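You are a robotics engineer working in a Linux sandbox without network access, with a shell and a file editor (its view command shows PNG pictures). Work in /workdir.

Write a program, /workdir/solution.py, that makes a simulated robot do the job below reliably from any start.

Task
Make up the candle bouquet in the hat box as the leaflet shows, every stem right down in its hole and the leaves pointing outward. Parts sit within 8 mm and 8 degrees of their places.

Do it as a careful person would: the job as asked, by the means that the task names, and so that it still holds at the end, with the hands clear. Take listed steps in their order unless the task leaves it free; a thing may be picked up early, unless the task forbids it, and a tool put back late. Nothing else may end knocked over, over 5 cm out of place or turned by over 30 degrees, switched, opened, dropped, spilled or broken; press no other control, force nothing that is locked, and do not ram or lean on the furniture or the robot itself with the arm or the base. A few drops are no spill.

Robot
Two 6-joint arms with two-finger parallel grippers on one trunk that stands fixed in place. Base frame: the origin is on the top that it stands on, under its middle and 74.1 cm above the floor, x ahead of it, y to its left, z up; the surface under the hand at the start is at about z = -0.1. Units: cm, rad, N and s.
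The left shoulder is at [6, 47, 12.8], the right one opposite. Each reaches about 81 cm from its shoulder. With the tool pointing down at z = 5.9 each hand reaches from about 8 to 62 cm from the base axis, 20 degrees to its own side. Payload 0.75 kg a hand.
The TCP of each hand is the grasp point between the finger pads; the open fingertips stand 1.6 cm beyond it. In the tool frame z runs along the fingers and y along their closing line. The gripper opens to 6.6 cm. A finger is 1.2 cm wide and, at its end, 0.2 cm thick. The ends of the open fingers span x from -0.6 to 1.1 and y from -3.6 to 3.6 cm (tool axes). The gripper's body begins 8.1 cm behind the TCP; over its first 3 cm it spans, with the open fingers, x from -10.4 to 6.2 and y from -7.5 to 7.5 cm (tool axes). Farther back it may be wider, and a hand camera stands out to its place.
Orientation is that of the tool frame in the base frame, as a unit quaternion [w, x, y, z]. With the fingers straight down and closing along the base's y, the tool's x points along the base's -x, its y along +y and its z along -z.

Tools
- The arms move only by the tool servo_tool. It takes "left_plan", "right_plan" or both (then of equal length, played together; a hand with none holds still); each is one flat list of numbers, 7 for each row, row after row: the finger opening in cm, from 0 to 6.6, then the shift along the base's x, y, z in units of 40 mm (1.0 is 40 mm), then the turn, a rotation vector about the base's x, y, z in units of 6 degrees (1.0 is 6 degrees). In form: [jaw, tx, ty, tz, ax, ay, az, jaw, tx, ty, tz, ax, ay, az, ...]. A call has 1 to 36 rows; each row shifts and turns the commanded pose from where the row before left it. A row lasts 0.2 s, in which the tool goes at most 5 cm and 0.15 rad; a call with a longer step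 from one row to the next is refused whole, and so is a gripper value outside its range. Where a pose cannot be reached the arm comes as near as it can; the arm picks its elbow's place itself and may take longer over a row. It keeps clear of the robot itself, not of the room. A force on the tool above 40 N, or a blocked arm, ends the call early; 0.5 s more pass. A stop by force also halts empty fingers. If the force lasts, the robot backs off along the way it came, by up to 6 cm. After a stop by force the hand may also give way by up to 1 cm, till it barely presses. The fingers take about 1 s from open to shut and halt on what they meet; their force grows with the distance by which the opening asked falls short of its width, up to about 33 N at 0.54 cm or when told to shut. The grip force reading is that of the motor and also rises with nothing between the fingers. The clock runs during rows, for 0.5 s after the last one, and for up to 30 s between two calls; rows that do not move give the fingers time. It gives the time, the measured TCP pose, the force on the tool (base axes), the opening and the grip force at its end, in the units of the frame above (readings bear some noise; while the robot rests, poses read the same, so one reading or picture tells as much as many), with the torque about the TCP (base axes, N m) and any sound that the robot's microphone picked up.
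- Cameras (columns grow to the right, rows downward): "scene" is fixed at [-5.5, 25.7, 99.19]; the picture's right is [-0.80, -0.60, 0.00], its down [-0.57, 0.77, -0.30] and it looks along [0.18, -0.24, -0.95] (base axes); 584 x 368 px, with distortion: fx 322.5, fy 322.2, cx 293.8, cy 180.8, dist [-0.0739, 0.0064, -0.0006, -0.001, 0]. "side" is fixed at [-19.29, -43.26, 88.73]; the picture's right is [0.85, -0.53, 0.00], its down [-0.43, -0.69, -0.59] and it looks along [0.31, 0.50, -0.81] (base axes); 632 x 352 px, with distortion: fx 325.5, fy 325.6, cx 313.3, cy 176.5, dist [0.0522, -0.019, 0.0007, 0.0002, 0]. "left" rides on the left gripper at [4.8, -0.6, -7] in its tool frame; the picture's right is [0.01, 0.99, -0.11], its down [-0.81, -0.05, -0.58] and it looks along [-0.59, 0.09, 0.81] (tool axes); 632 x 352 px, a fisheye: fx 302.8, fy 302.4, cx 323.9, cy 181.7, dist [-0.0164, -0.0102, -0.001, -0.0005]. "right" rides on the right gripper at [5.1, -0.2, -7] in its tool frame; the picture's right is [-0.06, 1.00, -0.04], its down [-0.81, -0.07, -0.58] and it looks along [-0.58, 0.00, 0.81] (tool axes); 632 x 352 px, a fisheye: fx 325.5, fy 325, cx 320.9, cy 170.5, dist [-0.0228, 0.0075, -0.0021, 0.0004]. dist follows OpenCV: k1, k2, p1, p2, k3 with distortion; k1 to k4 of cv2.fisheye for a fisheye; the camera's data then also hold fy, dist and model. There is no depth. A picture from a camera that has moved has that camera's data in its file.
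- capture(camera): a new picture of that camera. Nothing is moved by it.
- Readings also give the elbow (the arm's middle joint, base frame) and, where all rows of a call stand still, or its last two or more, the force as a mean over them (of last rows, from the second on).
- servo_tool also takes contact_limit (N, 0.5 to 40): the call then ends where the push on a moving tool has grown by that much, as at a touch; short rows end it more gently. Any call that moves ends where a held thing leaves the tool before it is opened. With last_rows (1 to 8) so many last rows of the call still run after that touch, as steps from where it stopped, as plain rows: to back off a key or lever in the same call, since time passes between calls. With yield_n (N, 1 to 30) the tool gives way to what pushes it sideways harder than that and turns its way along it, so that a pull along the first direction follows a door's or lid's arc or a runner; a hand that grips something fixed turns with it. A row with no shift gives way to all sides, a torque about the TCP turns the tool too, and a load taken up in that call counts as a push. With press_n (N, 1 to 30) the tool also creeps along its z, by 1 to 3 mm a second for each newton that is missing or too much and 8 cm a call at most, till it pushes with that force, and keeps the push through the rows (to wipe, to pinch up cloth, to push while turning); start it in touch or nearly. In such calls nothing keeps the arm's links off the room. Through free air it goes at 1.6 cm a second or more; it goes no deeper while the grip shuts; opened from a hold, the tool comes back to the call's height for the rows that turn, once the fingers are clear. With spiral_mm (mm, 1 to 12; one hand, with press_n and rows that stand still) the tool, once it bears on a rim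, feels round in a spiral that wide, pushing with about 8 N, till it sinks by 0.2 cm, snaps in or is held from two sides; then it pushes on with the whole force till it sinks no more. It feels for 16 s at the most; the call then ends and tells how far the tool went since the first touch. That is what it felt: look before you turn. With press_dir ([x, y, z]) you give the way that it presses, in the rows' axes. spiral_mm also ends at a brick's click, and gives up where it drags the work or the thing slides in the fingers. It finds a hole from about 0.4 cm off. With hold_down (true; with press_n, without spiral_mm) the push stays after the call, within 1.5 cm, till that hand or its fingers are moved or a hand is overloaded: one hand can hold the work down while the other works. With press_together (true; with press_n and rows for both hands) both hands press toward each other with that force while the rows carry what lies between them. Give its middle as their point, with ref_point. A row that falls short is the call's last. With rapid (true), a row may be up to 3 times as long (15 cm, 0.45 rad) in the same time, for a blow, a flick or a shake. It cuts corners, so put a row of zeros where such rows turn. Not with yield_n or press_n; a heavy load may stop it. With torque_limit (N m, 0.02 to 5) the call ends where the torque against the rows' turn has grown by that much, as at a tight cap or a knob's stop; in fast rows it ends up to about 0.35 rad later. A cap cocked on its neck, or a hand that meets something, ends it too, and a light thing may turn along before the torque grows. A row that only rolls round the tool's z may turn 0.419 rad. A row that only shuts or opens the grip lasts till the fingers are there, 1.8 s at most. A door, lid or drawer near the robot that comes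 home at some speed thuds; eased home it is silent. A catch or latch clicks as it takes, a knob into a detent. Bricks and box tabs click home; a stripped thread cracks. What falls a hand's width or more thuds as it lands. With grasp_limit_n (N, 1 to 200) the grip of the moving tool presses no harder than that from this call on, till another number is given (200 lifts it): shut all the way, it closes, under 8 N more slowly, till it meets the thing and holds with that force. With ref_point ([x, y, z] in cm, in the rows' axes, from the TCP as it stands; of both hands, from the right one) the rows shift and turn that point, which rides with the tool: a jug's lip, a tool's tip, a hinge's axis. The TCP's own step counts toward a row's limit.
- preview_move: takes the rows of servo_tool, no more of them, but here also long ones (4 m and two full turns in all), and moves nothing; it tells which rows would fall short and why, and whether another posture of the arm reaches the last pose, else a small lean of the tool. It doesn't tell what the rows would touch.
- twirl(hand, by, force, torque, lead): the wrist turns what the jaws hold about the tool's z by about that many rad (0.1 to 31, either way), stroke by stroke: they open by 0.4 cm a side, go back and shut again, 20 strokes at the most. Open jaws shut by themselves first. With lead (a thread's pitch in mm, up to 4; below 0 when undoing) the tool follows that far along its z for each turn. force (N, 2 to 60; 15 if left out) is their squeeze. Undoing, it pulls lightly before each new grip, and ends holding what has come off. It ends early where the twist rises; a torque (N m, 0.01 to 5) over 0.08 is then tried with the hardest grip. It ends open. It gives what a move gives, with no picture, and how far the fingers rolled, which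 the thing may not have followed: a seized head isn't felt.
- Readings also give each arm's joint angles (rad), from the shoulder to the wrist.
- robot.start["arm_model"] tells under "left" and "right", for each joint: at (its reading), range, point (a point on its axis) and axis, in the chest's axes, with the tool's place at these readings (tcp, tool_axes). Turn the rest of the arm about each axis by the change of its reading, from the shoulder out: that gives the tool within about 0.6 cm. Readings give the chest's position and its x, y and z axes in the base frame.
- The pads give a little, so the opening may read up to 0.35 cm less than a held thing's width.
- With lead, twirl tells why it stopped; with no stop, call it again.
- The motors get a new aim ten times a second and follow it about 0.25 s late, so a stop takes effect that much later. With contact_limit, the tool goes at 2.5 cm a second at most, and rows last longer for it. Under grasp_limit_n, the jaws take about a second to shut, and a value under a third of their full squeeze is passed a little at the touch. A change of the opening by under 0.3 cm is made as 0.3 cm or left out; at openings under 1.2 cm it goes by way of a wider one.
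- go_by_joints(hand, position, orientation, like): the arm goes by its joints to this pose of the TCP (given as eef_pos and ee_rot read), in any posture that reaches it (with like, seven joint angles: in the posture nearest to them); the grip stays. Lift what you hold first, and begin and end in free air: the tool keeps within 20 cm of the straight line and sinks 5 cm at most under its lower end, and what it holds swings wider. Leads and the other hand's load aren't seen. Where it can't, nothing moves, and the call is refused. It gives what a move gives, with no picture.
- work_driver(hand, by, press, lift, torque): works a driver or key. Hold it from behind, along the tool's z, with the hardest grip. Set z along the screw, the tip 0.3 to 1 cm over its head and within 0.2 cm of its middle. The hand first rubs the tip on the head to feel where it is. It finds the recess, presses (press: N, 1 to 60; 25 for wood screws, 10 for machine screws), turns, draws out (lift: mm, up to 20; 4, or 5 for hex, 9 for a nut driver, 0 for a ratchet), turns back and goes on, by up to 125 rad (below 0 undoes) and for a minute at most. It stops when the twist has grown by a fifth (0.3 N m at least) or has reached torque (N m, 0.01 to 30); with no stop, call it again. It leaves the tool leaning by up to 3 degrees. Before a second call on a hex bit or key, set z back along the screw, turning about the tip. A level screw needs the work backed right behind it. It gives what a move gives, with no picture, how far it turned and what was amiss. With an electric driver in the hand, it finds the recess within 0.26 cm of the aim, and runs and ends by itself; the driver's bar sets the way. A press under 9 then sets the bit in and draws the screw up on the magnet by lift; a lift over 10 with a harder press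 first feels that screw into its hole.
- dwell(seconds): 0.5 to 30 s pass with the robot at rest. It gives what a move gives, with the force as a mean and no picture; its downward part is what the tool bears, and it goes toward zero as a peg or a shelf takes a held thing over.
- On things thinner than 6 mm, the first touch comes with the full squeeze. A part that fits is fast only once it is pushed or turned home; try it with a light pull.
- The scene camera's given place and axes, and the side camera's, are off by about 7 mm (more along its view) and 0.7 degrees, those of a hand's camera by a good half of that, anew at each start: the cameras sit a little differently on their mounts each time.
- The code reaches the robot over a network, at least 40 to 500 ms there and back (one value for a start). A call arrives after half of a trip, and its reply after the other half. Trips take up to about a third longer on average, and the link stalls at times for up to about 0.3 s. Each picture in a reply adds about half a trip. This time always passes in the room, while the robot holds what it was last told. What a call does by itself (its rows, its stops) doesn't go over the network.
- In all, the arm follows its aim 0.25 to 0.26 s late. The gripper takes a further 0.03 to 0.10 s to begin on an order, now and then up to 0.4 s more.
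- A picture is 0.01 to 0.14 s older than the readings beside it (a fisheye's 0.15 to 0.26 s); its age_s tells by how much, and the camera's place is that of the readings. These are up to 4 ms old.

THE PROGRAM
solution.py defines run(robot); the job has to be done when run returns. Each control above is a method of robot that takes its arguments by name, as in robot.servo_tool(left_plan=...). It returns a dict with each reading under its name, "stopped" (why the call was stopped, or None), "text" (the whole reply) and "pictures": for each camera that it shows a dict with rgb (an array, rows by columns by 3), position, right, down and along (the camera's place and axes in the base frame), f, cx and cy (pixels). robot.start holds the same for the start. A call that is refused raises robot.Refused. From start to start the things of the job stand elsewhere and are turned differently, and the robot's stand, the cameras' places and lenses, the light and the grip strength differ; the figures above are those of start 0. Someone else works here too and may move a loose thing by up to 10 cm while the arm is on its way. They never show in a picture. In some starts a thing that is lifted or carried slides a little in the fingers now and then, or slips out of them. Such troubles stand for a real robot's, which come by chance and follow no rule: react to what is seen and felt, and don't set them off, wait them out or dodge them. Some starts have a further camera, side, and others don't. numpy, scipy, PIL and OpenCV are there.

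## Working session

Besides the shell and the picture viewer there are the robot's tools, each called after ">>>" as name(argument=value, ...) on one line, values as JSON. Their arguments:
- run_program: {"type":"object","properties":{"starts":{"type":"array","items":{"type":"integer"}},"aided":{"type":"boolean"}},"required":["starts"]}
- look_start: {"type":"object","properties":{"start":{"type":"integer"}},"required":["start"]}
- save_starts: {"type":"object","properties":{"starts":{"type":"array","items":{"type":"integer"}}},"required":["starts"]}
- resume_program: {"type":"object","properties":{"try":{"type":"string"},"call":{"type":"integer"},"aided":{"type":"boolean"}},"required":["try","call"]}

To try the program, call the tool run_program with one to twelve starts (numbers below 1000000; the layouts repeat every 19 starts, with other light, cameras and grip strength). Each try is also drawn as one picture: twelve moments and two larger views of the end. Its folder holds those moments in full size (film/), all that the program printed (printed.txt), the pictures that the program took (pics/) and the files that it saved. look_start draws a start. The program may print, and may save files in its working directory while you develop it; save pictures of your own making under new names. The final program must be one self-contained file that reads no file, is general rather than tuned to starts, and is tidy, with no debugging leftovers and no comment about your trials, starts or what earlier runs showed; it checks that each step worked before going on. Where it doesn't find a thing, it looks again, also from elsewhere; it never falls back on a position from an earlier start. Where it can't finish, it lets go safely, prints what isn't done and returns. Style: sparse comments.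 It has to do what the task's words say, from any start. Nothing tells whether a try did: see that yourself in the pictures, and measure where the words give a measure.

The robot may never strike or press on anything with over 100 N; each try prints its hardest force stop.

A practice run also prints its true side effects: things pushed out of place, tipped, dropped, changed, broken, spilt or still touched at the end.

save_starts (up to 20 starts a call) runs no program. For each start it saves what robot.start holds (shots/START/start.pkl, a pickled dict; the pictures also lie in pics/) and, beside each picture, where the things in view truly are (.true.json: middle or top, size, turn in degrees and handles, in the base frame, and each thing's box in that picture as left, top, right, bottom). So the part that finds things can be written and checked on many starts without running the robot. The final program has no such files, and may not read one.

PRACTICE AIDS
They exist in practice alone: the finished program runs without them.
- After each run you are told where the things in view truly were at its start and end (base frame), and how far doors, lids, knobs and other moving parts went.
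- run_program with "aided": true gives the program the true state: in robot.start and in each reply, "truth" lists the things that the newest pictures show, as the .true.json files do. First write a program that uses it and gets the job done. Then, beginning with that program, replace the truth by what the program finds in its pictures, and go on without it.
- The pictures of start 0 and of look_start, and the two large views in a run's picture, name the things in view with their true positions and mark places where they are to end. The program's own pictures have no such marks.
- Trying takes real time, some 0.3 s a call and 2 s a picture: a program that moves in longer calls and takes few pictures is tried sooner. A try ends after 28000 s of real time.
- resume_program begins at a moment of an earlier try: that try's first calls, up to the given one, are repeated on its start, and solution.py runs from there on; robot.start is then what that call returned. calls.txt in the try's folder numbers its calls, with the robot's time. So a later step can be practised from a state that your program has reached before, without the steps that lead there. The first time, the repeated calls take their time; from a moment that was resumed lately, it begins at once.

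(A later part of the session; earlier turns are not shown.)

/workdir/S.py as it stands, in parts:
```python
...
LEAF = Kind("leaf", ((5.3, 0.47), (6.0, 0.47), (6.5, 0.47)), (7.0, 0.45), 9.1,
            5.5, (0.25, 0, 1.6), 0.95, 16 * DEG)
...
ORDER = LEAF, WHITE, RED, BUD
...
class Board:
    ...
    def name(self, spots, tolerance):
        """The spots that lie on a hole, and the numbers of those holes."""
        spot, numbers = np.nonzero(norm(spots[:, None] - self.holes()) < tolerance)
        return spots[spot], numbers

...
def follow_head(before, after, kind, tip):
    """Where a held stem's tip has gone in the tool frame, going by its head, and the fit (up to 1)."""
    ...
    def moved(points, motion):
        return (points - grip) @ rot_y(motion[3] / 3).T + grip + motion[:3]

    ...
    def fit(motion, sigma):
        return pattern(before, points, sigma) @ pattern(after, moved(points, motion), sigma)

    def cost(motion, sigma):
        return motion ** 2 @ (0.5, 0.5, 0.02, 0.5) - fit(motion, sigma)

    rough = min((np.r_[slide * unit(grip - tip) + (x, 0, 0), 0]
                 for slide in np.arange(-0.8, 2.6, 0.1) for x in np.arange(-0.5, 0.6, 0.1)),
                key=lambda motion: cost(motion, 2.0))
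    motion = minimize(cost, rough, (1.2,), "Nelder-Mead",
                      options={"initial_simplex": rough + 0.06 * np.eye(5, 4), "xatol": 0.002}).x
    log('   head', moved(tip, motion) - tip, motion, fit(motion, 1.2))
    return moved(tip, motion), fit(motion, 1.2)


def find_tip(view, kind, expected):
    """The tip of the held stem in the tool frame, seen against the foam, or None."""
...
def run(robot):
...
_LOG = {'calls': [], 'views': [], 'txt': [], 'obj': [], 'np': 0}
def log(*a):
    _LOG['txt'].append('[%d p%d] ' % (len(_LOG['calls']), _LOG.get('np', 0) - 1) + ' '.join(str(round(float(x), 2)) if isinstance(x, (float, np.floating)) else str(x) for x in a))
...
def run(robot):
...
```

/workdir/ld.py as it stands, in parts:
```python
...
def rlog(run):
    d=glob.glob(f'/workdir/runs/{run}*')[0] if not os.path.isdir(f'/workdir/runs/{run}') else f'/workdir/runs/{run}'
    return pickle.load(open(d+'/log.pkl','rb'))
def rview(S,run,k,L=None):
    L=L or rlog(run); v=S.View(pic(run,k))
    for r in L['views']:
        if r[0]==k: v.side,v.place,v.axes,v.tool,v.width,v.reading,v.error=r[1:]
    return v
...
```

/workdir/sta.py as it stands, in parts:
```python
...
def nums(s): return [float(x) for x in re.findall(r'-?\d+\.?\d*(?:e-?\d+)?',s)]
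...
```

```bash
cd /workdir && cat src/e_job.py
```

```text
# ---------------------------------------------------------------- the job

def attempt(step, *arguments, tries=3):
    """Do a step, and do it again where it fails."""
    for _ in range(tries - 1):
        try:
            return step(*arguments)
        except Trouble as trouble:
            log('RETRY', step.__name__, trouble)
    return step(*arguments)


class Florist:
    def __init__(self, robot):
        self.robot = robot
        self.arms = [Arm(robot, side) for side in ("left", "right")]
        self.waiting = []
        self.filled = set()
        self.active = None

    # ------------------------------------------------------------ getting about

    def rise(self, arm):
        here = arm.where(arm.lowest)
        if here[2] < CEILING - 0.5:
            arm.slide(arm.lowest, np.r_[here[:2], CEILING], arm.pose[1], 3.5, rest=0)

    def travel(self, arm, target, axes):
        """Bring the lowest point of the hand or of its load to target, over all that stands about."""
        self.call_up(arm)
        self.rise(arm)
        arm.swing(arm.lowest, np.r_[target[:2], max(target[2], CEILING)], axes)
        if target[2] < CEILING:
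            arm.slide(arm.lowest, target, axes, 3.0)

    def park(self, arm):
        self.rise(arm)
        place = np.array([28, 33 * arm.sign, CEILING + 1])
        arm.swing(arm.lowest, place, hand_axes(bearing(arm.shoulder - place) - 0.5 * arm.joints[5]))

    def call_up(self, arm):
        """Only one arm at a time leaves its own side."""
        if self.active not in (None, arm):
            self.park(self.active)
        self.active = arm

    def look_at(self, arm, target, side, lean, distance=17, floor=CEILING):
        """A picture with the target above the fingertips, and beside the load if there is one."""
        self.call_up(arm)
        if floor >= CEILING:
            self.rise(arm)
        offset, facing = arm.camera_on_tool()
        column, row = arm.lens.pixels((FINGERTIPS - offset) @ facing)
        pixel = (column, 0.68 * row) if arm.tip is None else (column + 70, 0.42 * row)
        while True:
            sight = arm.sight(pixel, distance)
            place, axes = arm.forward(arm.reach(sight, target, hand_axes(side, lean)))
            lowest = place + axes @ arm.lowest
            if lowest[2] >= floor:
                arm.swing(arm.lowest, lowest, axes)
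                return arm.look()
            distance += 1

    # ------------------------------------------------------------ finding things

    def overview(self, z):
        """The middle of the box as the fixed cameras see it, with the arms out of the way."""
        self.call_up(None)
        cameras = [name for name in ("scene", "side") if name in self.robot.start["pictures"]]
        views = [View(self.robot.capture(camera=name)["pictures"][name]) for name in cameras]
        middle = spot_box(views, z)
        if middle is None:
            arm = self.arms[0]
            middle = spot_box([self.look_at(arm, np.array([19, y, z]), np.pi / 2, 10 * DEG, 32)
                               for y in (8, -4)], z)
        if middle is None:
            raise Trouble("the hat box isn't to be seen")
        return middle

    def study_box(self, arm):
        arm.error, arm.rack = np.zeros(12), None
        yaw = next((other.box.pose[3] for other in self.arms if other.rack), 0.0)
        arm.box = box = Board(BOX_HOLES, BOX_DEPTH, foam_holes, np.r_[self.overview(BOX_HEIGHT), yaw])
        toward = bearing(arm.shoulder - box.pose[:3])
        sightings = []
        for roll, distance, lean in ((0, 26, 0), (0, 31, 20), (1.2, 17, 0), (2.3, 19, -5), (0, 17, 12),
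                                     (-2.3, 17, 0), (-1.2, 22, 5), (0, 26, 0)):
            view = self.look_at(arm, box.pose[:3], toward + roll * arm.sign, lean * DEG, distance, 12)
            spots = box.spots(view)
            if not sightings:
                box.search(spots, box.pose, 5.0)
            spots, numbers = box.name(spots, 1.4)
            if len(spots) < 4:
                box.search(box.spots(view), box.pose, 3.0)
                spots, numbers = box.name(box.spots(view), 1.0)
            if len(spots) < 4:
                raise Trouble("the holes of the box aren't to be seen")
            sightings.append((view, box, view.project(spots), numbers))
            arm.calibrate(sightings)
        return sightings

    def study_rack(self, arm):
        rack, seen = arm.rack, []
        for along, roll, distance, lean in ((0, 0, 34, 0), (-6, 0.3, 28, 0), (6, -0.3, 28, 0),
                                            (3, -1.5, 30, 10), (0, -2.4, 30, 8)):
            side = rack.pose[3] + arm.sign * (np.pi / 2 + roll)
            view = self.look_at(arm, rack.pose[:3] + along * level(rack.pose[3]), side, lean * DEG, distance)
            seen.append((view, rack.spots(view)))
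            rack.search(np.vstack([spots for _, spots in seen]), rack.pose, 12.0)
        named = [(view, *rack.name(spots, 0.7)) for view, spots in seen]
        found = np.concatenate([numbers for *_, numbers in named])
        log('rack', rack.pose, len(found), sum(len(spots) for _, spots in seen), len(set(found)))
        if len(set(found)) < 7 or len(found) < 0.8 * sum(len(spots) for _, spots in seen):
            raise Trouble("the holes of the rack aren't to be seen")
        return [(view, rack, view.project(spots), numbers) for view, spots, numbers in named if len(spots)]

    def calibrate(self, arm):
        at_box = self.study_box(arm)
        fingertips = arm.find_fingertips([view for view, *_ in at_box])
        arm.calibrate(at_box, fingertips)
        halfway = (arm.shoulder[:2] + arm.box.pose[:2]) / 2
        height = arm.box.pose[2] - BOX_HEIGHT + RACK_HEIGHT
        arm.rack = Board(RACK_HOLES, RACK_DEPTH, wood_holes, (*halfway, height, 0))
        at_rack = self.study_rack(arm)
        arm.calibrate(at_box + at_rack, fingertips)
        log('CAL', arm.side, arm.box.pose, arm.rack.pose, arm.error[:6] / DEG, arm.error[6:9], arm.error[9:] / DEG)
        keep('cal', arm.side, arm.error, arm.box.pose, arm.rack.pose, fingertips)
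        return [view for view, *_ in at_rack]

    def take_stock(self):
        """Find out which stem stands in which slot."""
        slots = []
        for arm in self.arms:
            views = attempt(self.calibrate, arm, tries=4)
            slots += [(arm, slot, tip, views) for slot, tip in enumerate(arm.rack.bottoms())]
        scores = [{kind: presence(views, kind, tip) for kind in ORDER} for *_, tip, views in slots]
        table = np.array([[score[kind] for kind in HOLE_KINDS] for score in scores])
        rows, columns = linear_sum_assignment(-table)
        log('stock', ' '.join('%s%.2f' % (HOLE_KINDS[c].name[0], table[r, c]) for r, c in zip(rows, columns)))
        if table[rows, columns].min() < 0.12:
            raise Trouble("not all the stems are to be seen in the racks")
        for (arm, slot, tip, views), column in zip(slots, columns):
            blade = max((blade_direction(view, tip) for view in views), key=lambda fit: fit[1])[0]
            self.waiting.append(Stem(HOLE_KINDS[column], arm, slot, blade - arm.rack.pose[3]))

    def sight_hole(self, move):
        """Make sure from above where the hole is, wherever the box now stands."""
        arm, box = move.stem.arm, move.stem.arm.box
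        for _ in range(2):
            view = self.look_at(arm, box.holes()[move.hole], box.pose[3] + move.put_side, min(move.lean, 8 * DEG))
            seen = box.track(view)
            log('   rim', norm(spot_rim([view], box.pose[:3]) - box.pose[:3]))
            if seen is not None and (len(seen) > 2 or norm(spot_rim([view], box.pose[:3]) - box.pose[:3]) < 0.6):
                return
            self.find_box_again(arm, move.hole)
        raise Trouble("the holes of the box aren't to be seen")

    def find_box_again(self, arm, hole):
        box, before = arm.box, arm.box.pose.copy()
        near = self.overview(box.pose[2])
        views = [self.look_at(arm, near, bearing(arm.shoulder - near) + roll, 0.0) for roll in (-1.0, 1.0)]
        box.pose[:3] = spot_rim(views, near)
        views.append(self.look_at(arm, box.holes()[hole], box.pose[3] + np.angle(BOX_HOLES[hole]), 5 * DEG))
        box.search(np.vstack([box.spots(view) for view in views]), spot_rim(views, near), 0.4)

        def likeness(yaw):
            box.pose[3] = yaw
            return sum(presence(views, HOLE_KINDS[n], box.bottoms()[n]) for n in self.filled)

        # The outer holes look alike every 36 degrees; the stems in them don't.
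        yaw = max(box.pose[3], box.pose[3] + 36 * DEG, key=likeness)
        box.pose[3] = before[3] + wrap(yaw - before[3], 72 * DEG)
        log('REFIND box', before, near, box.pose)
        for other in self.arms:
            if other is not arm:
                other.box.pose += box.pose - before

    def sight_stem(self, stem, view):
        """Make sure that a stem stands where it is thought to, wherever its rack now stands."""
        rack = stem.arm.rack
        seen = rack.track(view)
        there = presence([view], stem.kind, rack.bottoms()[stem.slot])
        log('   there', there)
        if seen is None or there < 0.1:
            self.study_rack(stem.arm)
            raise Trouble("a %s isn't in its slot" % stem.kind.name)

    # ------------------------------------------------------------ taking and putting

    def approach(self, arm, kind, foot, axes):
        """Lower the open fingers round a standing stem."""
        grip = foot + kind.grip_height * UP
        self.travel(arm, grip + 5 * UP + axes @ (FINGERTIPS - kind.grip_point), axes)
        arm.slide(kind.grip_point, grip + 0.1 * UP, axes, 1.5)

    def take(self, move):
        stem = move.stem
        arm, kind, rack = stem.arm, stem.kind, stem.arm.rack
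        arm.jaw = wide_opening(kind)
        self.sight_stem(stem, self.look_at(arm, rack.holes()[stem.slot], rack.pose[3] + move.take_side, 5 * DEG))
        axes = hand_axes(rack.pose[3] + move.take_side, move.lean)
        self.approach(arm, kind, rack.bottoms()[stem.slot], axes)
        self.sight_stem(stem, arm.look())
        foot = rack.bottoms()[stem.slot]
        arm.settle(kind.grip_point, foot + kind.grip_height * UP, axes)
        arm.set_jaw(0, grasp_limit_n=SQUEEZE)
        log('   width', arm.width)
        if abs(arm.width - kind.grip_width) > 0.4:
            arm.set_jaw(wide_opening(kind))
            raise Trouble("the fingers didn't close on the %s" % kind.name)
        move.view = arm.look()
        place, axes = arm.pose
        arm.tip = (foot - place) @ axes
        self.waiting.remove(stem)
        arm.slide(arm.tip, foot + (RACK_DEPTH + 1) * UP, axes, 0.8, rest=0)

    def insert(self, move):
        self.sight_hole(move)
        self.put_into(move, move.stem.arm.box, move.hole, move.put_side)

    def watch(self, move):
        """Take a new picture of the held stem, and follow any slide in the fingers."""
        arm = move.stem.arm
        before, move.view = move.view, arm.look()
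        tip, fit = follow_head(before, move.view, move.stem.kind, arm.tip)
        move.lost |= fit < 0.5
        if fit > 0.35:
            arm.tip = tip

    def sight_tip(self, move, board, number, side):
        """Hold the stem's tip beside a hole and see where both are. Gives the hole's place."""
        arm, axes = move.stem.arm, hand_axes(side, move.lean)
        tips = []
        for _ in range(2):
            move.beside *= -1
            self.travel(arm, board.holes()[number] + 2 * UP + 0.6 * level(side) + move.beside * axes[:, 1], axes)
            self.watch(move)
            seen, tip = board.track(move.view), find_tip(move.view, move.stem.kind, arm.tip)
            keep('tip', move.stem.kind.name, arm.tip, tip, move.hole, board.pose)
            if seen is None:
                raise Trouble("the holes aren't where they were")
            # A tip that isn't where the head points has to show there twice.
            if tip is not None and norm(tip - [arm.tip, *tips]).min() < 0.45:
                arm.tip = tip
                break
            tips += [] if tip is None else [tip]
        return seen.get(number, board.holes()[number])

    def put_into(self, move, board, number, side):
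        """Lower the held stem into a hole, and let go once it is surely in."""
        arm, kind = move.stem.arm, move.stem.kind
        side = board.pose[3] + side
        hole = self.sight_tip(move, board, number, side)
        axes = hand_axes(side, move.lean)
        axes = turn(np.cross(axes @ unit(arm.tip - kind.grip_point), -UP)) @ axes
        stretched = ramp(arm.joints[2], 0.95, 0.7)
        above = hole + (1.0 + 0.7 * stretched) * UP
        arm.slide(arm.tip, above + 0.1 * UP, axes, 0.6, rest=0)
        arm.settle(arm.tip, above, axes, 0.08, 0.3 + 0.3 * stretched)
        self.press_in(arm, axes, hole, board.depth)
        self.watch(move)
        tip = arm.where(arm.tip)
        log('   depth', hole[2] - tip[2], move.lost)
        if hole[2] - tip[2] < (2.5 if move.lost else 1.5):
            arm.slide(arm.tip, np.r_[tip[:2], hole[2] + 1.6], axes, 0.8, rest=0)
            raise Trouble("a %s doesn't go into its hole" % kind.name)
        arm.let_go(release_opening(kind))

    def press_in(self, arm, axes, hole, full_depth):
        """Lower the tip until it is down or is held up."""
        for depth in (0.6, 1.2, 2.0, full_depth):
            for _ in range(2):
                arm.slide(arm.tip, hole - depth * UP, axes, 0.5, rest=0)
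                reached = hole[2] - arm.where(arm.tip)[2]
                log('   in', depth, arm.where(arm.tip) - hole, arm.force)
                if reached > depth - 0.35 or arm.force[2] > 6:
                    break
            if reached < depth - 0.45 or arm.force[2] > 8:
                return

    def draw_back(self, arm):
        arm.slide(FINGERTIPS, arm.where(FINGERTIPS) + 4.5 * UP, arm.pose[1], 1.2)

    def put_back(self, move):
        stem, arm = move.stem, move.stem.arm
        try:
            attempt(self.put_into, move, arm.rack, stem.slot, move.take_side)
            self.waiting.append(stem)
        except (Trouble, Slipped):
            with contextlib.suppress(Trouble, Slipped):
                self.lay_down(move)
            arm.let_go(release_opening(stem.kind))
        self.draw_back(arm)

    def lay_down(self, move):
        """Bring a stem that goes into no hole as low over its rack as it will go."""
        arm, rack = move.stem.arm, move.stem.arm.rack
        self.travel(arm, rack.pose[:3] + 0.3 * UP, hand_axes(rack.pose[3], move.lean + 50 * DEG))

    def seat_leaf(self, arm, hole):
        """Turn and push the leaf that stands between the open fingers, until it is down and points outward."""
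        bottom = arm.box.bottoms()[hole]
        grip = bottom + LEAF.grip_height * UP
        for good_enough in np.linspace(2.6, 4.6, 7) * DEG:
            rise, askew, fit = leaf_stance(arm.look(), bottom, arm.box.pose[3] + np.angle(BOX_HOLES[hole]))
            log('   blade', askew / DEG, fit, rise)
            if fit < 0.2 or abs(askew) < good_enough and rise < 0.35:
                return
            arm.settle(LEAF.grip_point, grip + rise * UP, arm.pose[1])
            arm.set_jaw(0, grasp_limit_n=SQUEEZE)
            arm.slide(LEAF.grip_point, grip + 0.1 * UP, rot_z(-askew) @ arm.pose[1], 0.5)
            arm.set_jaw(release_opening(LEAF))

    # ------------------------------------------------------------ the order of work

    def obstacles(self, stem):
        tips = stem.arm.box.bottoms()
        return np.vstack(
            [TRUNK]
            + [stem_balls(other.kind, other.arm.rack.bottoms()[other.slot], other.arm.rack.pose[3] + other.blade)
               for other in self.waiting if other is not stem]
            + [stem_balls(HOLE_KINDS[hole], tips[hole], bearing(tips[hole] - tips[0])) for hole in self.filled])

    def next_move(self, kind):
        stems = [stem for stem in self.waiting if stem.kind is kind]
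        holes = [hole for hole, wanted in enumerate(HOLE_KINDS)
                 if wanted is kind and hole not in self.filled]
        if not stems or not holes:
            return None
        table = [plan_moves(stem, holes, self.obstacles(stem)) for stem in stems]
        pairs = linear_sum_assignment([[move.cost for move in row] for row in table])
        return min((table[i][j] for i, j in zip(*pairs)),
                   key=lambda move: (move.stem.arm is not self.active, move.cost))

    def stands_in(self, move, board, number, side):
        view = self.look_at(move.stem.arm, board.holes()[number], board.pose[3] + side, 5 * DEG)
        return presence([view], move.stem.kind, board.bottoms()[number]) > 0.2

    def place(self, move):
        stem, arm = move.stem, move.stem.arm
        try:
            attempt(self.take, move)
            attempt(self.insert, move, tries=4)
        except Slipped:
            log('SLIPPED')
            arm.let_go(release_opening(stem.kind))
        else:
            self.filled.add(move.hole)
            if stem.kind is LEAF:
                self.seat_leaf(arm, move.hole)
            self.draw_back(arm)
            stands = presence([arm.look()], stem.kind, arm.box.bottoms()[move.hole])
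            log('   stands', stands)
            check(self.robot, arm, move)
            if stands > 0.2:
                return
            self.filled.remove(move.hole)
        if self.stands_in(move, arm.box, move.hole, move.put_side):
            self.filled.add(move.hole)
        elif self.stands_in(move, arm.rack, stem.slot, move.take_side):
            self.waiting.append(stem)
            raise Trouble("a %s keeps slipping out of the fingers" % stem.kind.name)
        else:
            print("A %s has fallen." % stem.kind.name)

    def survey(self, arm):
        """A picture of the bouquet from beyond each leaf, by the leaf's hole."""
        box = arm.box
        leaves = [hole for hole, kind in enumerate(HOLE_KINDS) if kind is LEAF]
        for _ in range(2):
            sides = box.pose[3] + np.angle(BOX_HOLES)
            leaves.sort(key=lambda hole: wrap(sides[hole] - bearing(arm.shoulder - box.pose[:3])))
            views = {hole: self.look_at(arm, box.holes()[hole] + 3 * UP, sides[hole], 0.0) for hole in leaves}
            middle = spot_rim(views.values(), box.pose[:3])
            log('   rim', middle - box.pose[:3])
            if norm(middle - box.pose[:3]) < 0.6:
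                box.pose[:3] = middle
                return views
            self.find_box_again(arm, 0)
        raise Trouble("the hat box isn't to be seen")

    def check_bouquet(self):
        box = self.active.box
        views = self.survey(self.active)
        log('   FINAL', np.array([max(presence([view], HOLE_KINDS[hole], box.bottoms()[hole]) for view in views.values()) for hole in range(16)]))
        self.filled = {hole for hole in self.filled for view in views.values()
                       if presence([view], HOLE_KINDS[hole], box.bottoms()[hole]) > 0.2}
        for hole in self.filled & views.keys():
            _, askew, fit = leaf_stance(views[hole], box.bottoms()[hole], box.pose[3] + np.angle(BOX_HOLES[hole]))
            log('   SURVEY', hole, _, askew / DEG, fit)
            if fit > 0.5 and abs(askew) > 10 * DEG:
                print("Not done: a leaf doesn't point outward.")

    def do_step(self, kind):
        while move := self.next_move(kind):
            log('MOVE', kind.name, move.stem.arm.side, 'slot', move.stem.slot, 'hole', move.hole, 'cost', move.cost, wrap(np.array([move.lean, move.take_side, move.put_side - np.angle(BOX_HOLES[move.hole])])) / DEG)
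            try:
                self.place(move)
            except Trouble as trouble:
                log('FAILED', trouble)
                move.stem.failed_holes += (move.hole,)
                if move.stem.arm.tip is not None:
                    self.put_back(move)
                if len(move.stem.failed_holes) == 3:
                    raise

    def work(self):
        for arm in self.arms:
            self.park(arm)
        attempt(self.take_stock, tries=2)
        for kind in ORDER:
            self.do_step(kind)
        attempt(self.check_bouquet)

    def finish(self):
        """Clear the hands, and say what is missing."""
        with contextlib.suppress(Trouble):
            self.call_up(None)
        missing = [kind.name for hole, kind in enumerate(HOLE_KINDS) if hole not in self.filled]
        print("Not done: the bouquet lacks " + ", ".join(missing) + "." if missing else "Every stem is in its hole.")


def run(robot):
    florist = Florist(robot)
    try:
        florist.work()
    except Trouble as trouble:
        print("Stopped: %s." % trouble)
    florist.finish()
```

```bash
cd /workdir && cat src/dev.py src/chaos.py mk.sh ld.py tl.py
```

```text
# ================================================================ development harness
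import pickle as _pickle, traceback as _tb, time as _time
np.set_printoptions(suppress=True, precision=2, linewidth=200)
_LOG = {'calls': [], 'views': [], 'txt': [], 'obj': [], 'np': 0}
def log(*a):
    _LOG['txt'].append('[%d p%d] ' % (len(_LOG['calls']), _LOG.get('np', 0) - 1) + ' '.join(str(round(float(x), 2)) if isinstance(x, (float, np.floating)) else str(x) for x in a))
def keep(tag, *a):
    import copy
    _LOG['obj'].append((tag, _LOG.get('np', 0) - 1, copy.deepcopy(a)))
class _Rec:
    def __init__(s, robot): s.r = robot; s.start = robot.start; s.Refused = robot.Refused; s.truth = robot.start.get('truth'); s.keys = set(robot.start)
    def __getattr__(s, name):
        def f(**k):
            r = getattr(s.r, name)(**k)
            d = {a: b for a, b in r.items() if a not in ('pictures', 'text')}
            d['pictures'] = {c: {a: b for a, b in p.items() if a != 'rgb'} for c, p in r['pictures'].items()}
            _LOG['np'] = _LOG.get('np', 0) + len(r['pictures'])
            _LOG['calls'].append((name, k, d))
            if r.get('truth'): s.truth = r['truth']
            odd = {a: b for a, b in r.items() if a not in s.keys and 'allow a turn' not in a and a not in ('taken', 'stops so far') and 'so far' not in a and 'mean force' not in a}
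            if (odd or r['stopped']) and name != 'preview_move': log('ODD', odd, r['stopped'])
            return r
        return f
_look = Arm.look
def _look2(self):
    v = _look(self)
    _LOG['views'].append((_LOG['np'] - 1, self.side, v.place, v.axes, v.tool, self.width, v.reading, self.error.copy()))
    return v
Arm.look = _look2
_run = run
def run(robot):
    t = _time.time(); c = _time.process_time()
    _LOG['start'] = {a: b for a, b in robot.start.items()}
    try:
        _run(_Rec(robot))
    except Exception:
        log(_tb.format_exc()); print(_tb.format_exc()[-100:])
    log('real', _time.time() - t, 'cpu', _time.process_time() - c)
    if not getattr(robot, '__dict__', {}).get('offline'):
        _pickle.dump(_LOG, open('log.pkl', 'wb')); open('log.txt', 'w').write('\n'.join(_LOG['txt']) + '\n')

def check(robot, arm, move):
    T = getattr(robot, 'truth', None)
    if not T or move.stem.kind is WHITE: return
    b = [t for t in T if t['name'] == 'hat box'] or [t for t in robot.start['truth'] if t['name'] == 'hat box']; b = b[0]
    yaw = arm.box.pose[3] + wrap((b['yaw'] + 90) * DEG - arm.box.pose[3], 72 * DEG)
    h = arm.box.holes((*b['centre'], yaw))[move.hole]; a = yaw + np.angle(BOX_HOLES[move.hole])
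    if move.stem.kind is LEAF: h = h + 2.05 * level(a)
    t = min([t for t in T if t['name'] != 'hat box'], key=lambda t: norm(np.array(t['centre'])[:2] - h[:2]))
    log('   TRUE', t['name'], np.array(t['centre'])[:2] - h[:2], 'foot', t['foot_top_z'][0] - b['foot_top_z'][0], 'tilt', t['tilt'], 'yaw', wrap(t['yaw'] * DEG - a) / DEG if move.stem.kind is LEAF else '', 'box', b['centre'], b['yaw'])


_rng = np.random.default_rng(1)
_pi, _ins, _st = Florist.press_in, Florist.insert, Florist.sight_tip
def _press(self, arm, axes, hole, full):
    if _rng.random() < 0.2:
        for d in (0.6, _rng.uniform(1.5, 2.6)):
            arm.slide(arm.tip, hole - d * UP, axes, 0.5, rest=0)
            r = hole[2] - arm.where(arm.tip)[2]
            log('   in', d, arm.where(arm.tip) - hole, arm.force)
            if r < d - 0.45: return r
        log('CHAOS early', r)
        return r
    return _pi(self, arm, axes, hole, full)
def insert(self, move):
    if not hasattr(move, 'dice'):
        move.dice = _rng.random()
        if move.dice > 0.9 or len(self.filled) in (13, 15):
            d = np.r_[_rng.uniform(2, 9) * level(_rng.uniform(0, 7)), _rng.normal() * 0.2]; log('CHAOS box', d, move.stem.arm.box.pose)
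            for a in self.arms: a.box.pose += d
    _ins(self, move)
def sight_tip(self, move, *a):
    h = _st(self, move, *a)
    if _rng.random() < 0.5 and not hasattr(move, 'm'):
        move.m = 1; d = np.array([_rng.choice((-1, 1)) * _rng.uniform(0.3, 0.9), _rng.uniform(-0.3, 0.3), 0]); log('CHAOS tip', d)
        move.stem.arm.tip = move.stem.arm.tip + d
    return h
Florist.press_in, Florist.insert, Florist.sight_tip = _press, insert, sight_tip
_init = Florist.__init__
def _init2(self, robot):
    global _rng
    _rng = np.random.default_rng(int(1000 * abs(robot.start['left_eef_pos'][0]))); _init(self, robot)
Florist.__init__ = _init2
cd /workdir && cat src/a_core.py src/b_box.py src/c_arm.py src/d_plan.py src/e_job.py $1 src/dev.py > solution.py && cp solution.py S.py && python -c "import S"
import pickle, json, numpy as np, cv2, glob
def st(i): return pickle.load(open(f'shots/{i}/start.pkl','rb'))
def tr(i):
    out=[]
    for f in glob.glob(f'shots/{i}/pics/*.true.json'):
        for t in json.load(open(f))['things']:
            if not any(t['name']==o['name'] and t.get('centre')==o.get('centre') for o in out): out.append(t)
    return out
def sv(n,rgb,s=1):
    if s!=1: rgb=cv2.resize(rgb,None,fx=s,fy=s,interpolation=cv2.INTER_CUBIC)
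    cv2.imwrite(f'/workdir/v/{n}.png',rgb[...,::-1] if rgb.ndim==3 else rgb)
def grid(ims,c):
    h=max(i.shape[0] for i in ims); w=max(i.shape[1] for i in ims)
    r=(len(ims)+c-1)//c
    o=np.zeros((r*h,c*w,3),np.uint8)
    for k,i in enumerate(ims): o[k//c*h:k//c*h+i.shape[0],k%c*w:k%c*w+i.shape[1]]=i if i.ndim==3 else i[...,None]
    return o
import os
def pics(run):
    d=glob.glob(f'/workdir/runs/{run}*')[0] if not os.path.isdir(f'/workdir/runs/{run}') else f'/workdir/runs/{run}'
    return sorted([f for f in glob.glob(d+'/pics/*.png') if int(os.path.basename(f).split('_')[0])>0],key=lambda f:int(os.path.basename(f).split('_')[0]))
def pic(run,k):
    f=pics(run)[k]; p=json.load(open(f[:-3]+'json')); p['rgb']=cv2.imread(f)[...,::-1].copy(); return p
def show(run,ks,c=3,s=1,crop=None):
    o=[]
    for k in ks:
        im=pic(run,k)['rgb']
        if crop: im=im[crop[1]:crop[3],crop[0]:crop[2]].copy()
        cv2.putText(im,str(k),(2,14),0,.5,(255,255,0),1); o.append(im)
    sv('a',grid(o,c),s)
def rlog(run):
    d=glob.glob(f'/workdir/runs/{run}*')[0] if not os.path.isdir(f'/workdir/runs/{run}') else f'/workdir/runs/{run}'
    return pickle.load(open(d+'/log.pkl','rb'))
def rview(S,run,k,L=None):
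    L=L or rlog(run); v=S.View(pic(run,k))
    for r in L['views']:
        if r[0]==k: v.side,v.place,v.axes,v.tool,v.width,v.reading,v.error=r[1:]
    return v
def mview(S,run,k,L):
    v=rview(S,run,k,L); P,A=v.tool
    for sg in (1,-1):
        h=S.finger_hull(v.width,sg); h=(h[:,None]+h[None]).reshape(-1,3)/2
        cv2.fillConvexPoly(v.clear,cv2.convexHull(v.project(P+h@A.T).round().astype(np.int32)),0)
    v.clear=cv2.erode(v.clear,np.ones((5,5))); return v
import sys,glob,numpy as np
from sta import nums
for r in [r for a in sys.argv[2:] for r in sorted(glob.glob(f'runs/{a}*'))]:
    print('==',r); o=None; F=0
    for t in list(open(r+'/log.txt'))+['[0 p0] MOVE x']:
        if not t.startswith('['): continue
        h,b=t.split(']',1); w=b.split(); n=nums(b)
        if w[0]=='MOVE':
            if o and o[0][0] in sys.argv[1] and ('q' not in sys.argv[1] or odd): print(*o)
            o=[w[1][0]+h.split('p')[1]]; odd=False
        if not o: continue
        if w[0]=='head':
            if max(abs(n[0]),abs(n[2]))>.2 or n[7]<.7: o.append('H(%.1f,%.1f|%.2f)'%(n[0],n[2],n[7])); odd|=n[7]<.6
        if w[0]=='tip':
            if not n: o.append('F-'); odd=True
            elif abs(n[1])>.2 or n[0]<.12: o.append('F(%.1f|%.2f)'%(n[1],n[0])); odd|=abs(n[1])>.3
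        if w[0]=='CHAOS': o.append('*'+w[1]+('%.1f'%n[0] if w[1]=='tip' else ''))
        if w[0]=='depth': o.append('d%.1f;'%n[0]); odd|=n[0]<2.5
        if w[0] in('FAILED','REFIND','ODD','SLIPPED','FOOT'): o.append(w[0]); odd=True
```

```bash
cd /workdir && ls runs | tr '\n' ' ' && echo && for f in runs/*/log.txt; do c=$(grep -c CHAOS $f); r=$(grep -c REFIND $f); s=$(grep -c SLIPPED $f); k=$(grep -c "isn't in its slot" $f); if [ $c = 0 ] && [ $((r+s+k)) != 0 ]; then echo $f $r $s $k; fi; done; cat tk.py; nproc
```

```text
002_start1 003_start0 004_start0 004_start1 004_start9 005_start3 007_start0 008_start0 009_start0 010_start0 011_start0 011_start13 011_start5 012_start0 012_start13 012_start4 012_start5 013_start2 013_start3 013_start5 013_start6 013_start7 013_start8 014_start7 015_start10 015_start11 015_start8 015_start9 016_start12 016_start14 016_start15 016_start16 017_start17 017_start18 017_start20 017_start23 017_start31 017_start32 017_start38 017_start46 018_start17 018_start23 018_start31 018_start46 
runs/012_start4/log.txt 1 0 0
runs/012_start5/log.txt 0 0 3
runs/017_start17/log.txt 4 0 0
runs/017_start31/log.txt 2 0 0
runs/017_start32/log.txt 2 0 0
runs/017_start38/log.txt 2 0 0
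runs/017_start46/log.txt 10 0 0
import S,sys,time
from S import *
from ld import *
from sta import nums
from multiprocessing import Pool
def one(run):
    L=rlog(run); last=None; out=[]; bl=[]
    T=[t for t in L['obj'] if t[0]=='tip']
    for t in T:
        kind={k.name:k for k in ORDER}[t[2][0]]
        if last==t[2][3]: continue
        last=t[2][3]
        b=rview(S,run,t[1],L); h=rview(S,run,t[1]-1,L)
        tip,f=follow_head(h,b,kind,t[2][1]); out.append((ORDER.index(kind),*(tip-t[2][1]),f,b.width-h.width))
    for x in L['txt']:
        if 'BLOCKED' in x:
            k=int(x.split('p')[1].split(']')[0]); t=[t for t in T if t[1]<k][-1]; kind={k.name:k for k in ORDER}[t[2][0]]
            a,b=rview(S,run,t[1],L),rview(S,run,k,L)
            tip,f=follow_head(a,b,kind,t[2][1]); bl.append('%s %s %s -> %s %.2f dw %.2f'%(run,kind.name[0],x,tip-t[2][1],f,b.width-a.width))
    return out,bl
if __name__=='__main__':
    R=Pool(4).map(one,[r[5:] for a in sys.argv[1:] for r in sorted(glob.glob(f'runs/{a}*'))])
    O=np.array([o for r in R for o in r[0]])
    for k in range(4):
        m=(O[:,0]==k)&(abs(O[:,5])<.02); q=lambda a:np.percentile(a,(0,5,50,95,100))
        print(k,m.sum(),'dx',q(O[m,1]),'dz',q(O[m,3]),'fit',q(O[m,4]))
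    print(O[(O[:,5]<-.045)])
    for r in R: print(*r[1],sep='\n')
2
```

```bash
cd /workdir && python tl.py lwrbq 018
```

```text
== runs/018_start17
l39 H(0.1,0.1|0.39) *tip-0.4 d-0.0; F(0.5|0.63) F(0.5|0.62) d3.7;
l61 H(-0.1,1.0|0.79) F(-0.2|0.74) *tip-0.5 d0.7; F(0.5|0.68) F(0.5|0.73) *early d2.0;
l75 *box REFIND H(0.0,0.4|0.88) d3.6;
r104 *box REFIND H(-0.1,0.1|0.58) H(-0.3,0.1|0.90) d3.5;
r131 d2.4;
b138 *box REFIND H(-0.5,-0.8|0.63) d3.4;
b151 H(0.3,-0.1|0.54) F(-0.0|0.08) *tip0.4 H(-0.2,-0.4|0.74) d-0.1; H(-0.1,-0.3|0.89) F(0.0|0.10) d-0.1; F(-0.0|0.10) d-0.1; F(-0.0|0.10) d3.4;
b167 *box REFIND H(-0.3,0.0|0.73) *tip-0.3 *early d2.7;
b180 H(-0.1,0.0|0.45) d3.2;
b187 *box REFIND H(-0.1,0.0|0.43) d3.4;
== runs/018_start23
l29 H(-0.0,1.1|0.74) *tip-0.8 d1.0; F(0.9|0.74) F(0.9|0.68) d1.0; H(0.1,-0.2|0.96) d3.1;
l44 H(0.0,0.3|0.38) *tip-0.8 H(0.4,-0.6|0.88) d-0.3; F(0.8|0.58) F(0.8|0.57) d3.1;
l57 H(-0.1,0.1|0.12) d3.4;
r90 *tip0.4 H(0.4,-0.3|0.93) d-0.2; F(-0.4|0.42) d3.3;
r107 *box REFIND *tip-0.4 d3.2;
b134 *box REFIND *tip0.8 H(0.2,-0.0|0.83) d0.1; F(-1.0|0.34) F(-0.9|0.22) d3.5;
b151 H(0.2,-0.1|0.60) *tip0.3 H(0.2,-0.1|0.93) d-0.1; F(0.0|0.07) d-0.1; F(-0.5|0.22) F(-0.0|0.08) H(0.4,-0.2|0.79) d3.3;
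b165 *box REFIND H(0.1,-0.2|0.60) d3.3;
b185 *box REFIND H(0.2,-0.1|0.57) H(0.0,-0.0|0.68) d3.5;
== runs/018_start31
l29 H(0.0,0.7|0.78) *tip-0.7 d0.6; F(0.8|0.78) F(0.9|0.75) d3.8;
l43 H(-0.1,0.6|0.41) *tip-0.6 d0.5; F(1.1|0.50) F(1.1|0.60) d3.7;
l57 H(0.1,0.7|0.76) *tip-0.7 d0.4; F(0.8|0.80) F(0.8|0.84) d3.0;
l71 H(0.4,-0.2|0.67) F(-0.5|0.37) F(-0.5|0.42) *tip0.9 *early H(-0.1,-0.8|0.63) d1.6; ODD
l82 H(0.1,0.5|0.78) *tip-0.8 d0.3; F(1.1|0.63) F(1.1|0.75) H(-0.1,0.2|0.98) d0.5; F(0.5|0.73) F(0.5|0.71) d0.4; d0.5; FAILED H(-0.0,0.2|0.97) F(0.5|1.09) F(0.5|1.10) ODD
r122 *tip-0.6 H(0.4,-0.4|0.79) d-0.4; H(-0.2,-0.1|0.86) F(0.7|0.41) F(0.7|0.33) *early d2.0;
r133 F(-0.2|0.17) *tip-0.6 d-0.2; H(-0.4,-0.4|0.86) F(0.6|0.20) F- H(-0.2,0.0|0.94) d3.3;
r144 H(-0.4,-0.1|0.54) *tip0.5 *early d2.2;
b151 H(0.1,-0.0|0.68) *tip0.7 d-0.0; F(-0.6|0.35) F(-0.6|0.37) d3.4;
b162 H(-0.0,0.1|0.46) d3.5;
b169 *box REFIND *tip-0.6 H(0.3,-0.3|0.78) d-0.2; H(-0.4,-0.0|0.87) F(0.8|0.43) F(1.1|0.10) *early H(0.2,-0.1|0.88) d2.3;
b186 *box REFIND H(-0.0,-0.3|0.47) *tip-0.3 H(-0.3,-0.1|0.82) d3.1;
b199 *box REFIND *early d2.1;
== runs/018_start46
l37 H(0.3,-0.1|0.56) F(-0.2|0.48) d3.3;
l46 H(0.2,-0.4|0.79) d2.0;
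l55 H(0.1,1.3|0.67) F(-0.3|0.36) d1.2; H(-0.0,-0.4|0.97) d1.0; d0.9; H(0.0,-0.4|0.97) d0.9; FAILED H(-0.0,-0.3|0.75) F(0.4|0.87) d0.8; *early H(-0.0,-0.7|0.96) d0.7; H(0.0,-0.4|0.98) H(-0.0,-0.4|0.99) d0.6; ODD ODD
l76 H(0.0,0.7|0.61) d0.6; *tip0.5 d3.5;
r108 H(0.2,-0.0|0.58) *tip0.5 H(0.1,-0.3|0.88) d-0.1; F(-0.2|0.52) d3.5;
r118 *box REFIND H(-0.2,0.1|0.73) d3.3;
r131 *tip0.7 H(0.2,-0.3|0.86) d-0.3; F(-0.8|0.47) F(-0.7|0.36) d3.2;
r142 H(-0.0,-0.3|0.83) *early d1.8;
b149 *box REFIND H(0.1,-0.2|0.58) F(-0.2|0.22) *tip0.4 H(0.4,-0.3|0.74) d-0.1; F(-0.5|0.31) F(-0.6|0.16) d3.4;
b166 *box REFIND F(0.0|0.04) *tip-0.5 d-0.2; F(-0.3|0.19) d-0.2; F(1.1|0.10) F(0.8|0.06) H(-0.3,-0.1|0.86) d3.2;
b193 *box REFIND H(-0.4,-0.4|0.43) F(0.5|0.28) F(0.5|0.34) *tip-0.6 H(-0.3,-1.1|0.53) d-0.2; F(0.6|0.32) F(0.7|0.26) *early H(0.1,-0.1|0.67) d2.3; H(-0.1,-0.0|0.68) d3.4;
b214 *box REFIND H(-0.1,0.0|0.48) *tip0.7 H(0.2,-0.2|0.85) d-0.0; F(-0.6|0.30) F(-0.6|0.31) d3.4;
```

```bash
cd /workdir && python - <<'E'
import re
p='src/b_box.py'; s=open(p).read()
s=s.replace('''    log('   head', moved(tip, motion) - tip, motion, fit(motion, 1.2))
    return moved(tip, motion), fit(motion, 1.2)
''','''    best, unmoved = fit(motion, 1.2), fit(np.zeros(4), 1.2)
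    sure = best > 0.9 or kind is not LEAF and best > max(unmoved + 0.2, 0.35)
    log('   head', moved(tip, motion) - tip, motion, best, unmoved, int(sure))
    return moved(tip, motion) if sure else tip, best
''')
open(p,'w').write(s)
E
sh mk.sh && cat > tk2.py <<'E'
import S,sys
from S import *
from ld import *
from sta import nums
from multiprocessing import Pool
def one(run):
    L=rlog(run); T=[t for t in L['obj'] if t[0]=='tip']; out=[]
    for x in L['txt']:
        if not x.startswith('['): continue
        k=int(x.split('p')[1].split(']')[0]); w=x.split(']',1)[1].split()
        if w[0]=='width': before=k+1; first=True
        if w[0]=='head':
            at=[t for t in T if t[1]==k]
            t=(at or [t for t in T if t[1]<k])[-1]; kind={q.name:q for q in ORDER}[t[2][0]]
            tip=t[2][1]-(nums(x.split(']',1)[1])[:3] if at else 0)
            a,b=rview(S,run,before,L),rview(S,run,k,L)
            follow_head(a,b,kind,tip); n=nums(S._LOG['txt'][-1].split(']',1)[1])
            out.append((run[-2:],kind.name[0],'G' if first else 'T' if at else 'P',before,k,n[0],n[2],n[7],n[8],int(n[9]),b.width-a.width)); before=k; first=False
    return out
if __name__=='__main__':
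    R=sum(Pool(2).map(one,[r[5:] for a in sys.argv[1:] for r in sorted(glob.glob(f'runs/{a}*'))]),[])
    for r in sorted(R,key=lambda r:(r[1],r[2])):
        if max(abs(r[5]),abs(r[6]))>.25 or r[7]<.5: print('%s %s %s %d-%d (%.2f %.2f) fit %.2f zero %.2f %d dw %.2f'%r)
    print(len(R))
E
python tk2.py 018
```

```text
17 b G 141-149 (-0.51 -0.83) fit 0.63 zero -0.04 1 dw -0.16
17 b G 154-156 (0.31 -0.15) fit 0.54 zero 0.41 0 dw 0.00
17 b G 183-185 (-0.13 0.00) fit 0.45 zero 0.41 0 dw 0.00
17 b G 190-198 (-0.10 0.09) fit 0.43 zero 0.36 0 dw 0.00
31 b G 165-167 (-0.06 0.10) fit 0.46 zero 0.41 0 dw 0.00
31 b G 189-197 (0.00 -0.33) fit 0.47 zero 0.10 1 dw -0.03
46 b G 189-191 (-0.18 -0.35) fit 0.71 zero 0.13 1 dw -0.06
46 b G 196-204 (-0.44 -0.42) fit 0.43 zero 0.00 1 dw -0.06
46 b G 217-225 (0.03 -0.01) fit 0.48 zero 0.45 0 dw 0.00
17 b P 156-157 (-0.23 -0.42) fit 0.73 zero 0.02 1 dw -0.09
23 b P 163-164 (0.38 -0.19) fit 0.78 zero 0.22 1 dw -0.04
31 b P 180-181 (0.39 -0.35) fit 0.77 zero 0.22 1 dw -0.03
31 b P 184-185 (0.28 -0.05) fit 0.90 zero 0.67 1 dw 0.00
31 b P 197-198 (-0.28 -0.02) fit 0.82 zero 0.66 0 dw -0.03
46 b P 160-161 (0.39 -0.27) fit 0.76 zero 0.08 1 dw -0.03
46 b P 205-206 (-0.22 -1.06) fit 0.54 zero -0.03 1 dw -0.27
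17 b T 157-159 (-0.08 -0.27) fit 0.89 zero -0.01 1 dw -0.10
31 b T 181-183 (-0.38 -0.02) fit 0.87 zero 0.79 0 dw -0.03
17 l G 32-34 (-0.10 0.94) fit 0.76 zero -0.02 0 dw 0.00
17 l G 42-44 (0.07 0.13) fit 0.39 zero 0.36 0 dw 0.00
17 l G 56-58 (0.10 0.37) fit 0.80 zero 0.67 0 dw 0.00
17 l G 64-66 (-0.12 0.99) fit 0.79 zero 0.23 0 dw 0.00
17 l G 78-86 (0.04 0.36) fit 0.88 zero 0.81 0 dw 0.00
23 l G 32-34 (-0.05 1.15) fit 0.74 zero -0.09 0 dw 0.00
23 l G 47-49 (0.02 0.34) fit 0.38 zero 0.31 0 dw 0.00
23 l G 60-62 (-0.23 0.08) fit 0.25 zero 0.13 0 dw -0.04
23 l G 68-70 (-0.09 0.92) fit 0.78 zero 0.42 0 dw 0.00
23 l G 77-79 (0.28 -0.11) fit 0.83 zero 0.79 0 dw 0.00
31 l G 32-34 (0.01 0.74) fit 0.78 zero -0.19 0 dw 0.00
31 l G 46-48 (-0.08 0.55) fit 0.41 zero 0.29 0 dw 0.00
31 l G 60-62 (0.05 0.65) fit 0.76 zero 0.61 0 dw 0.00
31 l G 74-76 (0.42 -0.33) fit 0.68 zero 0.60 0 dw -0.03
31 l G 85-87 (0.11 0.41) fit 0.78 zero 0.62 0 dw 0.00
46 l G 32-34 (0.07 0.86) fit 0.70 zero -0.28 0 dw 0.00
46 l G 40-42 (0.27 -0.13) fit 0.56 zero 0.54 0 dw 0.00
46 l G 49-51 (0.26 -0.41) fit 0.79 zero 0.68 0 dw 0.00
46 l G 58-60 (0.04 1.28) fit 0.67 zero 0.52 0 dw 0.00
46 l G 85-87 (0.00 0.70) fit 0.61 zero 0.32 0 dw 0.03
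23 l P 49-50 (0.14 -0.52) fit 0.85 zero 0.68 0 dw 0.04
31 l P 77-78 (0.13 -2.25) fit 0.54 zero 0.28 0 dw -0.30
46 l P 63-64 (-0.05 -0.42) fit 0.97 zero 0.75 1 dw 0.00
46 l P 69-70 (0.01 -0.42) fit 0.97 zero 0.68 1 dw 0.03
46 l P 73-74 (-0.07 -0.59) fit 0.95 zero 0.75 1 dw 0.00
46 l P 75-76 (0.00 -0.40) fit 0.99 zero 0.92 1 dw -0.06
46 l T 70-71 (-0.02 -0.35) fit 0.75 zero 0.67 0 dw -0.03
46 l T 74-75 (0.01 -0.40) fit 0.98 zero 0.91 1 dw -0.21
31 r G 147-149 (-0.38 -0.07) fit 0.54 zero 0.15 1 dw -0.21
46 r G 145-147 (-0.07 -0.27) fit 0.82 zero 0.36 1 dw -0.09
17 r P 115-116 (-0.31 0.11) fit 0.90 zero 0.78 0 dw -0.02
17 r P 129-130 (-0.32 -0.12) fit 0.80 zero 0.57 1 dw -0.05
23 r P 95-96 (0.38 -0.24) fit 0.93 zero 0.64 1 dw 0.00
23 r P 125-126 (0.36 -0.19) fit 0.89 zero 0.62 1 dw -0.03
31 r P 127-128 (0.46 -0.44) fit 0.79 zero 0.22 1 dw -0.03
46 r P 136-137 (0.18 -0.29) fit 0.85 zero 0.26 1 dw -0.03
31 r T 139-141 (-0.37 -0.42) fit 0.86 zero 0.11 1 dw -0.12
226
```

```bash
cd /workdir && cat tp.py | head -40; cat > tq.py <<'E'
import S,sys
from S import *
from ld import *
from sta import nums
from multiprocessing import Pool
def one(run):
    L=rlog(run); last=None; out=[]
    for t in [t for t in L['obj'] if t[0]=='tip']:
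        kind={k.name:k for k in ORDER}[t[2][0]]
        if last==t[2][3]: continue
        last=t[2][3]
        b=rview(S,run,t[1],L)
        tip=find_tip(b,kind,t[2][1]); n=nums(S._LOG['txt'][-1].split(']',1)[1])
        if len(n): out.append((run,t[1],kind.name[0],n[0],n[1],n[2]))
    return out
if __name__=='__main__':
    R=sum(Pool(2).map(one,[r[5:] for a in sys.argv[1:] for r in sorted(glob.glob(f'runs/{a}*'))]),[])
    for lo,hi in ((-1,.12),(.12,.16),(.16,.2),(.2,.25),(.25,.3),(.3,.4),(.4,2)):
        d=np.array([r[4] for r in R if lo<=r[3]<hi and r[2]!='l']); print(lo,hi,len(d),np.sort(d) if len(d)<25 else np.percentile(d,(0,5,25,50,75,95,100)))
E
python tq.py 015 016 017
```

```text
import S, sys, time
from lay import *
from S import *
class Rb: pass
K=dict(L=LEAF,b=BUD,R=RED,W=WHITE)
for s in map(int,sys.argv[1:]) if sys.argv[1:] else range(19):
    o=layout(s); rb=Rb(); rb.start=st(s); f=Florist(rb); t=time.process_time()
    for a in f.arms:
        a.box=Board(BOX_HOLES,3.4,None,o['box']); a.rack=Board(RACK_HOLES,3,None,o[a.side])
        f.waiting+=[Stem(K[k],a,i,np.pi) for i,k in enumerate(o[a.side+'_kinds'].ravel())]
    out=[]
    for kind in ORDER:
        while m:=f.next_move(kind):
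            f.waiting.remove(m.stem); f.filled.add(m.hole); f.active=m.stem.arm
            if m.cost>3: out.append('%s%s%d>%d c%.0f l%.0f s%.0f'%(kind.name[0],m.stem.arm.side[0].upper(),m.stem.slot,m.hole,m.cost,m.lean/DEG,wrap(m.put_side-np.angle(BOX_HOLES[m.hole]),np.pi)/DEG))
    print(s,'%.1f'%(time.process_time()-t),' | '.join(out))
-1 0.12 8 [-0.02 -0.    0.    0.01  0.02  0.05  0.05  0.11]
0.12 0.16 6 [-0.84 -0.59 -0.02  0.    0.03  0.04]
0.16 0.2 10 [-0.23 -0.1  -0.04 -0.02 -0.01  0.08  0.08  0.12  0.13  0.15]
0.2 0.25 18 [-0.32 -0.16 -0.16 -0.13 -0.13 -0.12 -0.09 -0.07 -0.07 -0.04 -0.    0.   -0.    0.02  0.06  0.07  0.11  0.14]
0.25 0.3 33 [-0.35 -0.13 -0.06  0.    0.07  0.18  0.23]
0.3 0.4 58 [-0.57 -0.17 -0.05  0.01  0.08  0.27  0.35]
0.4 2 43 [-0.53 -0.31 -0.1   0.    0.06  0.1   0.21]
```

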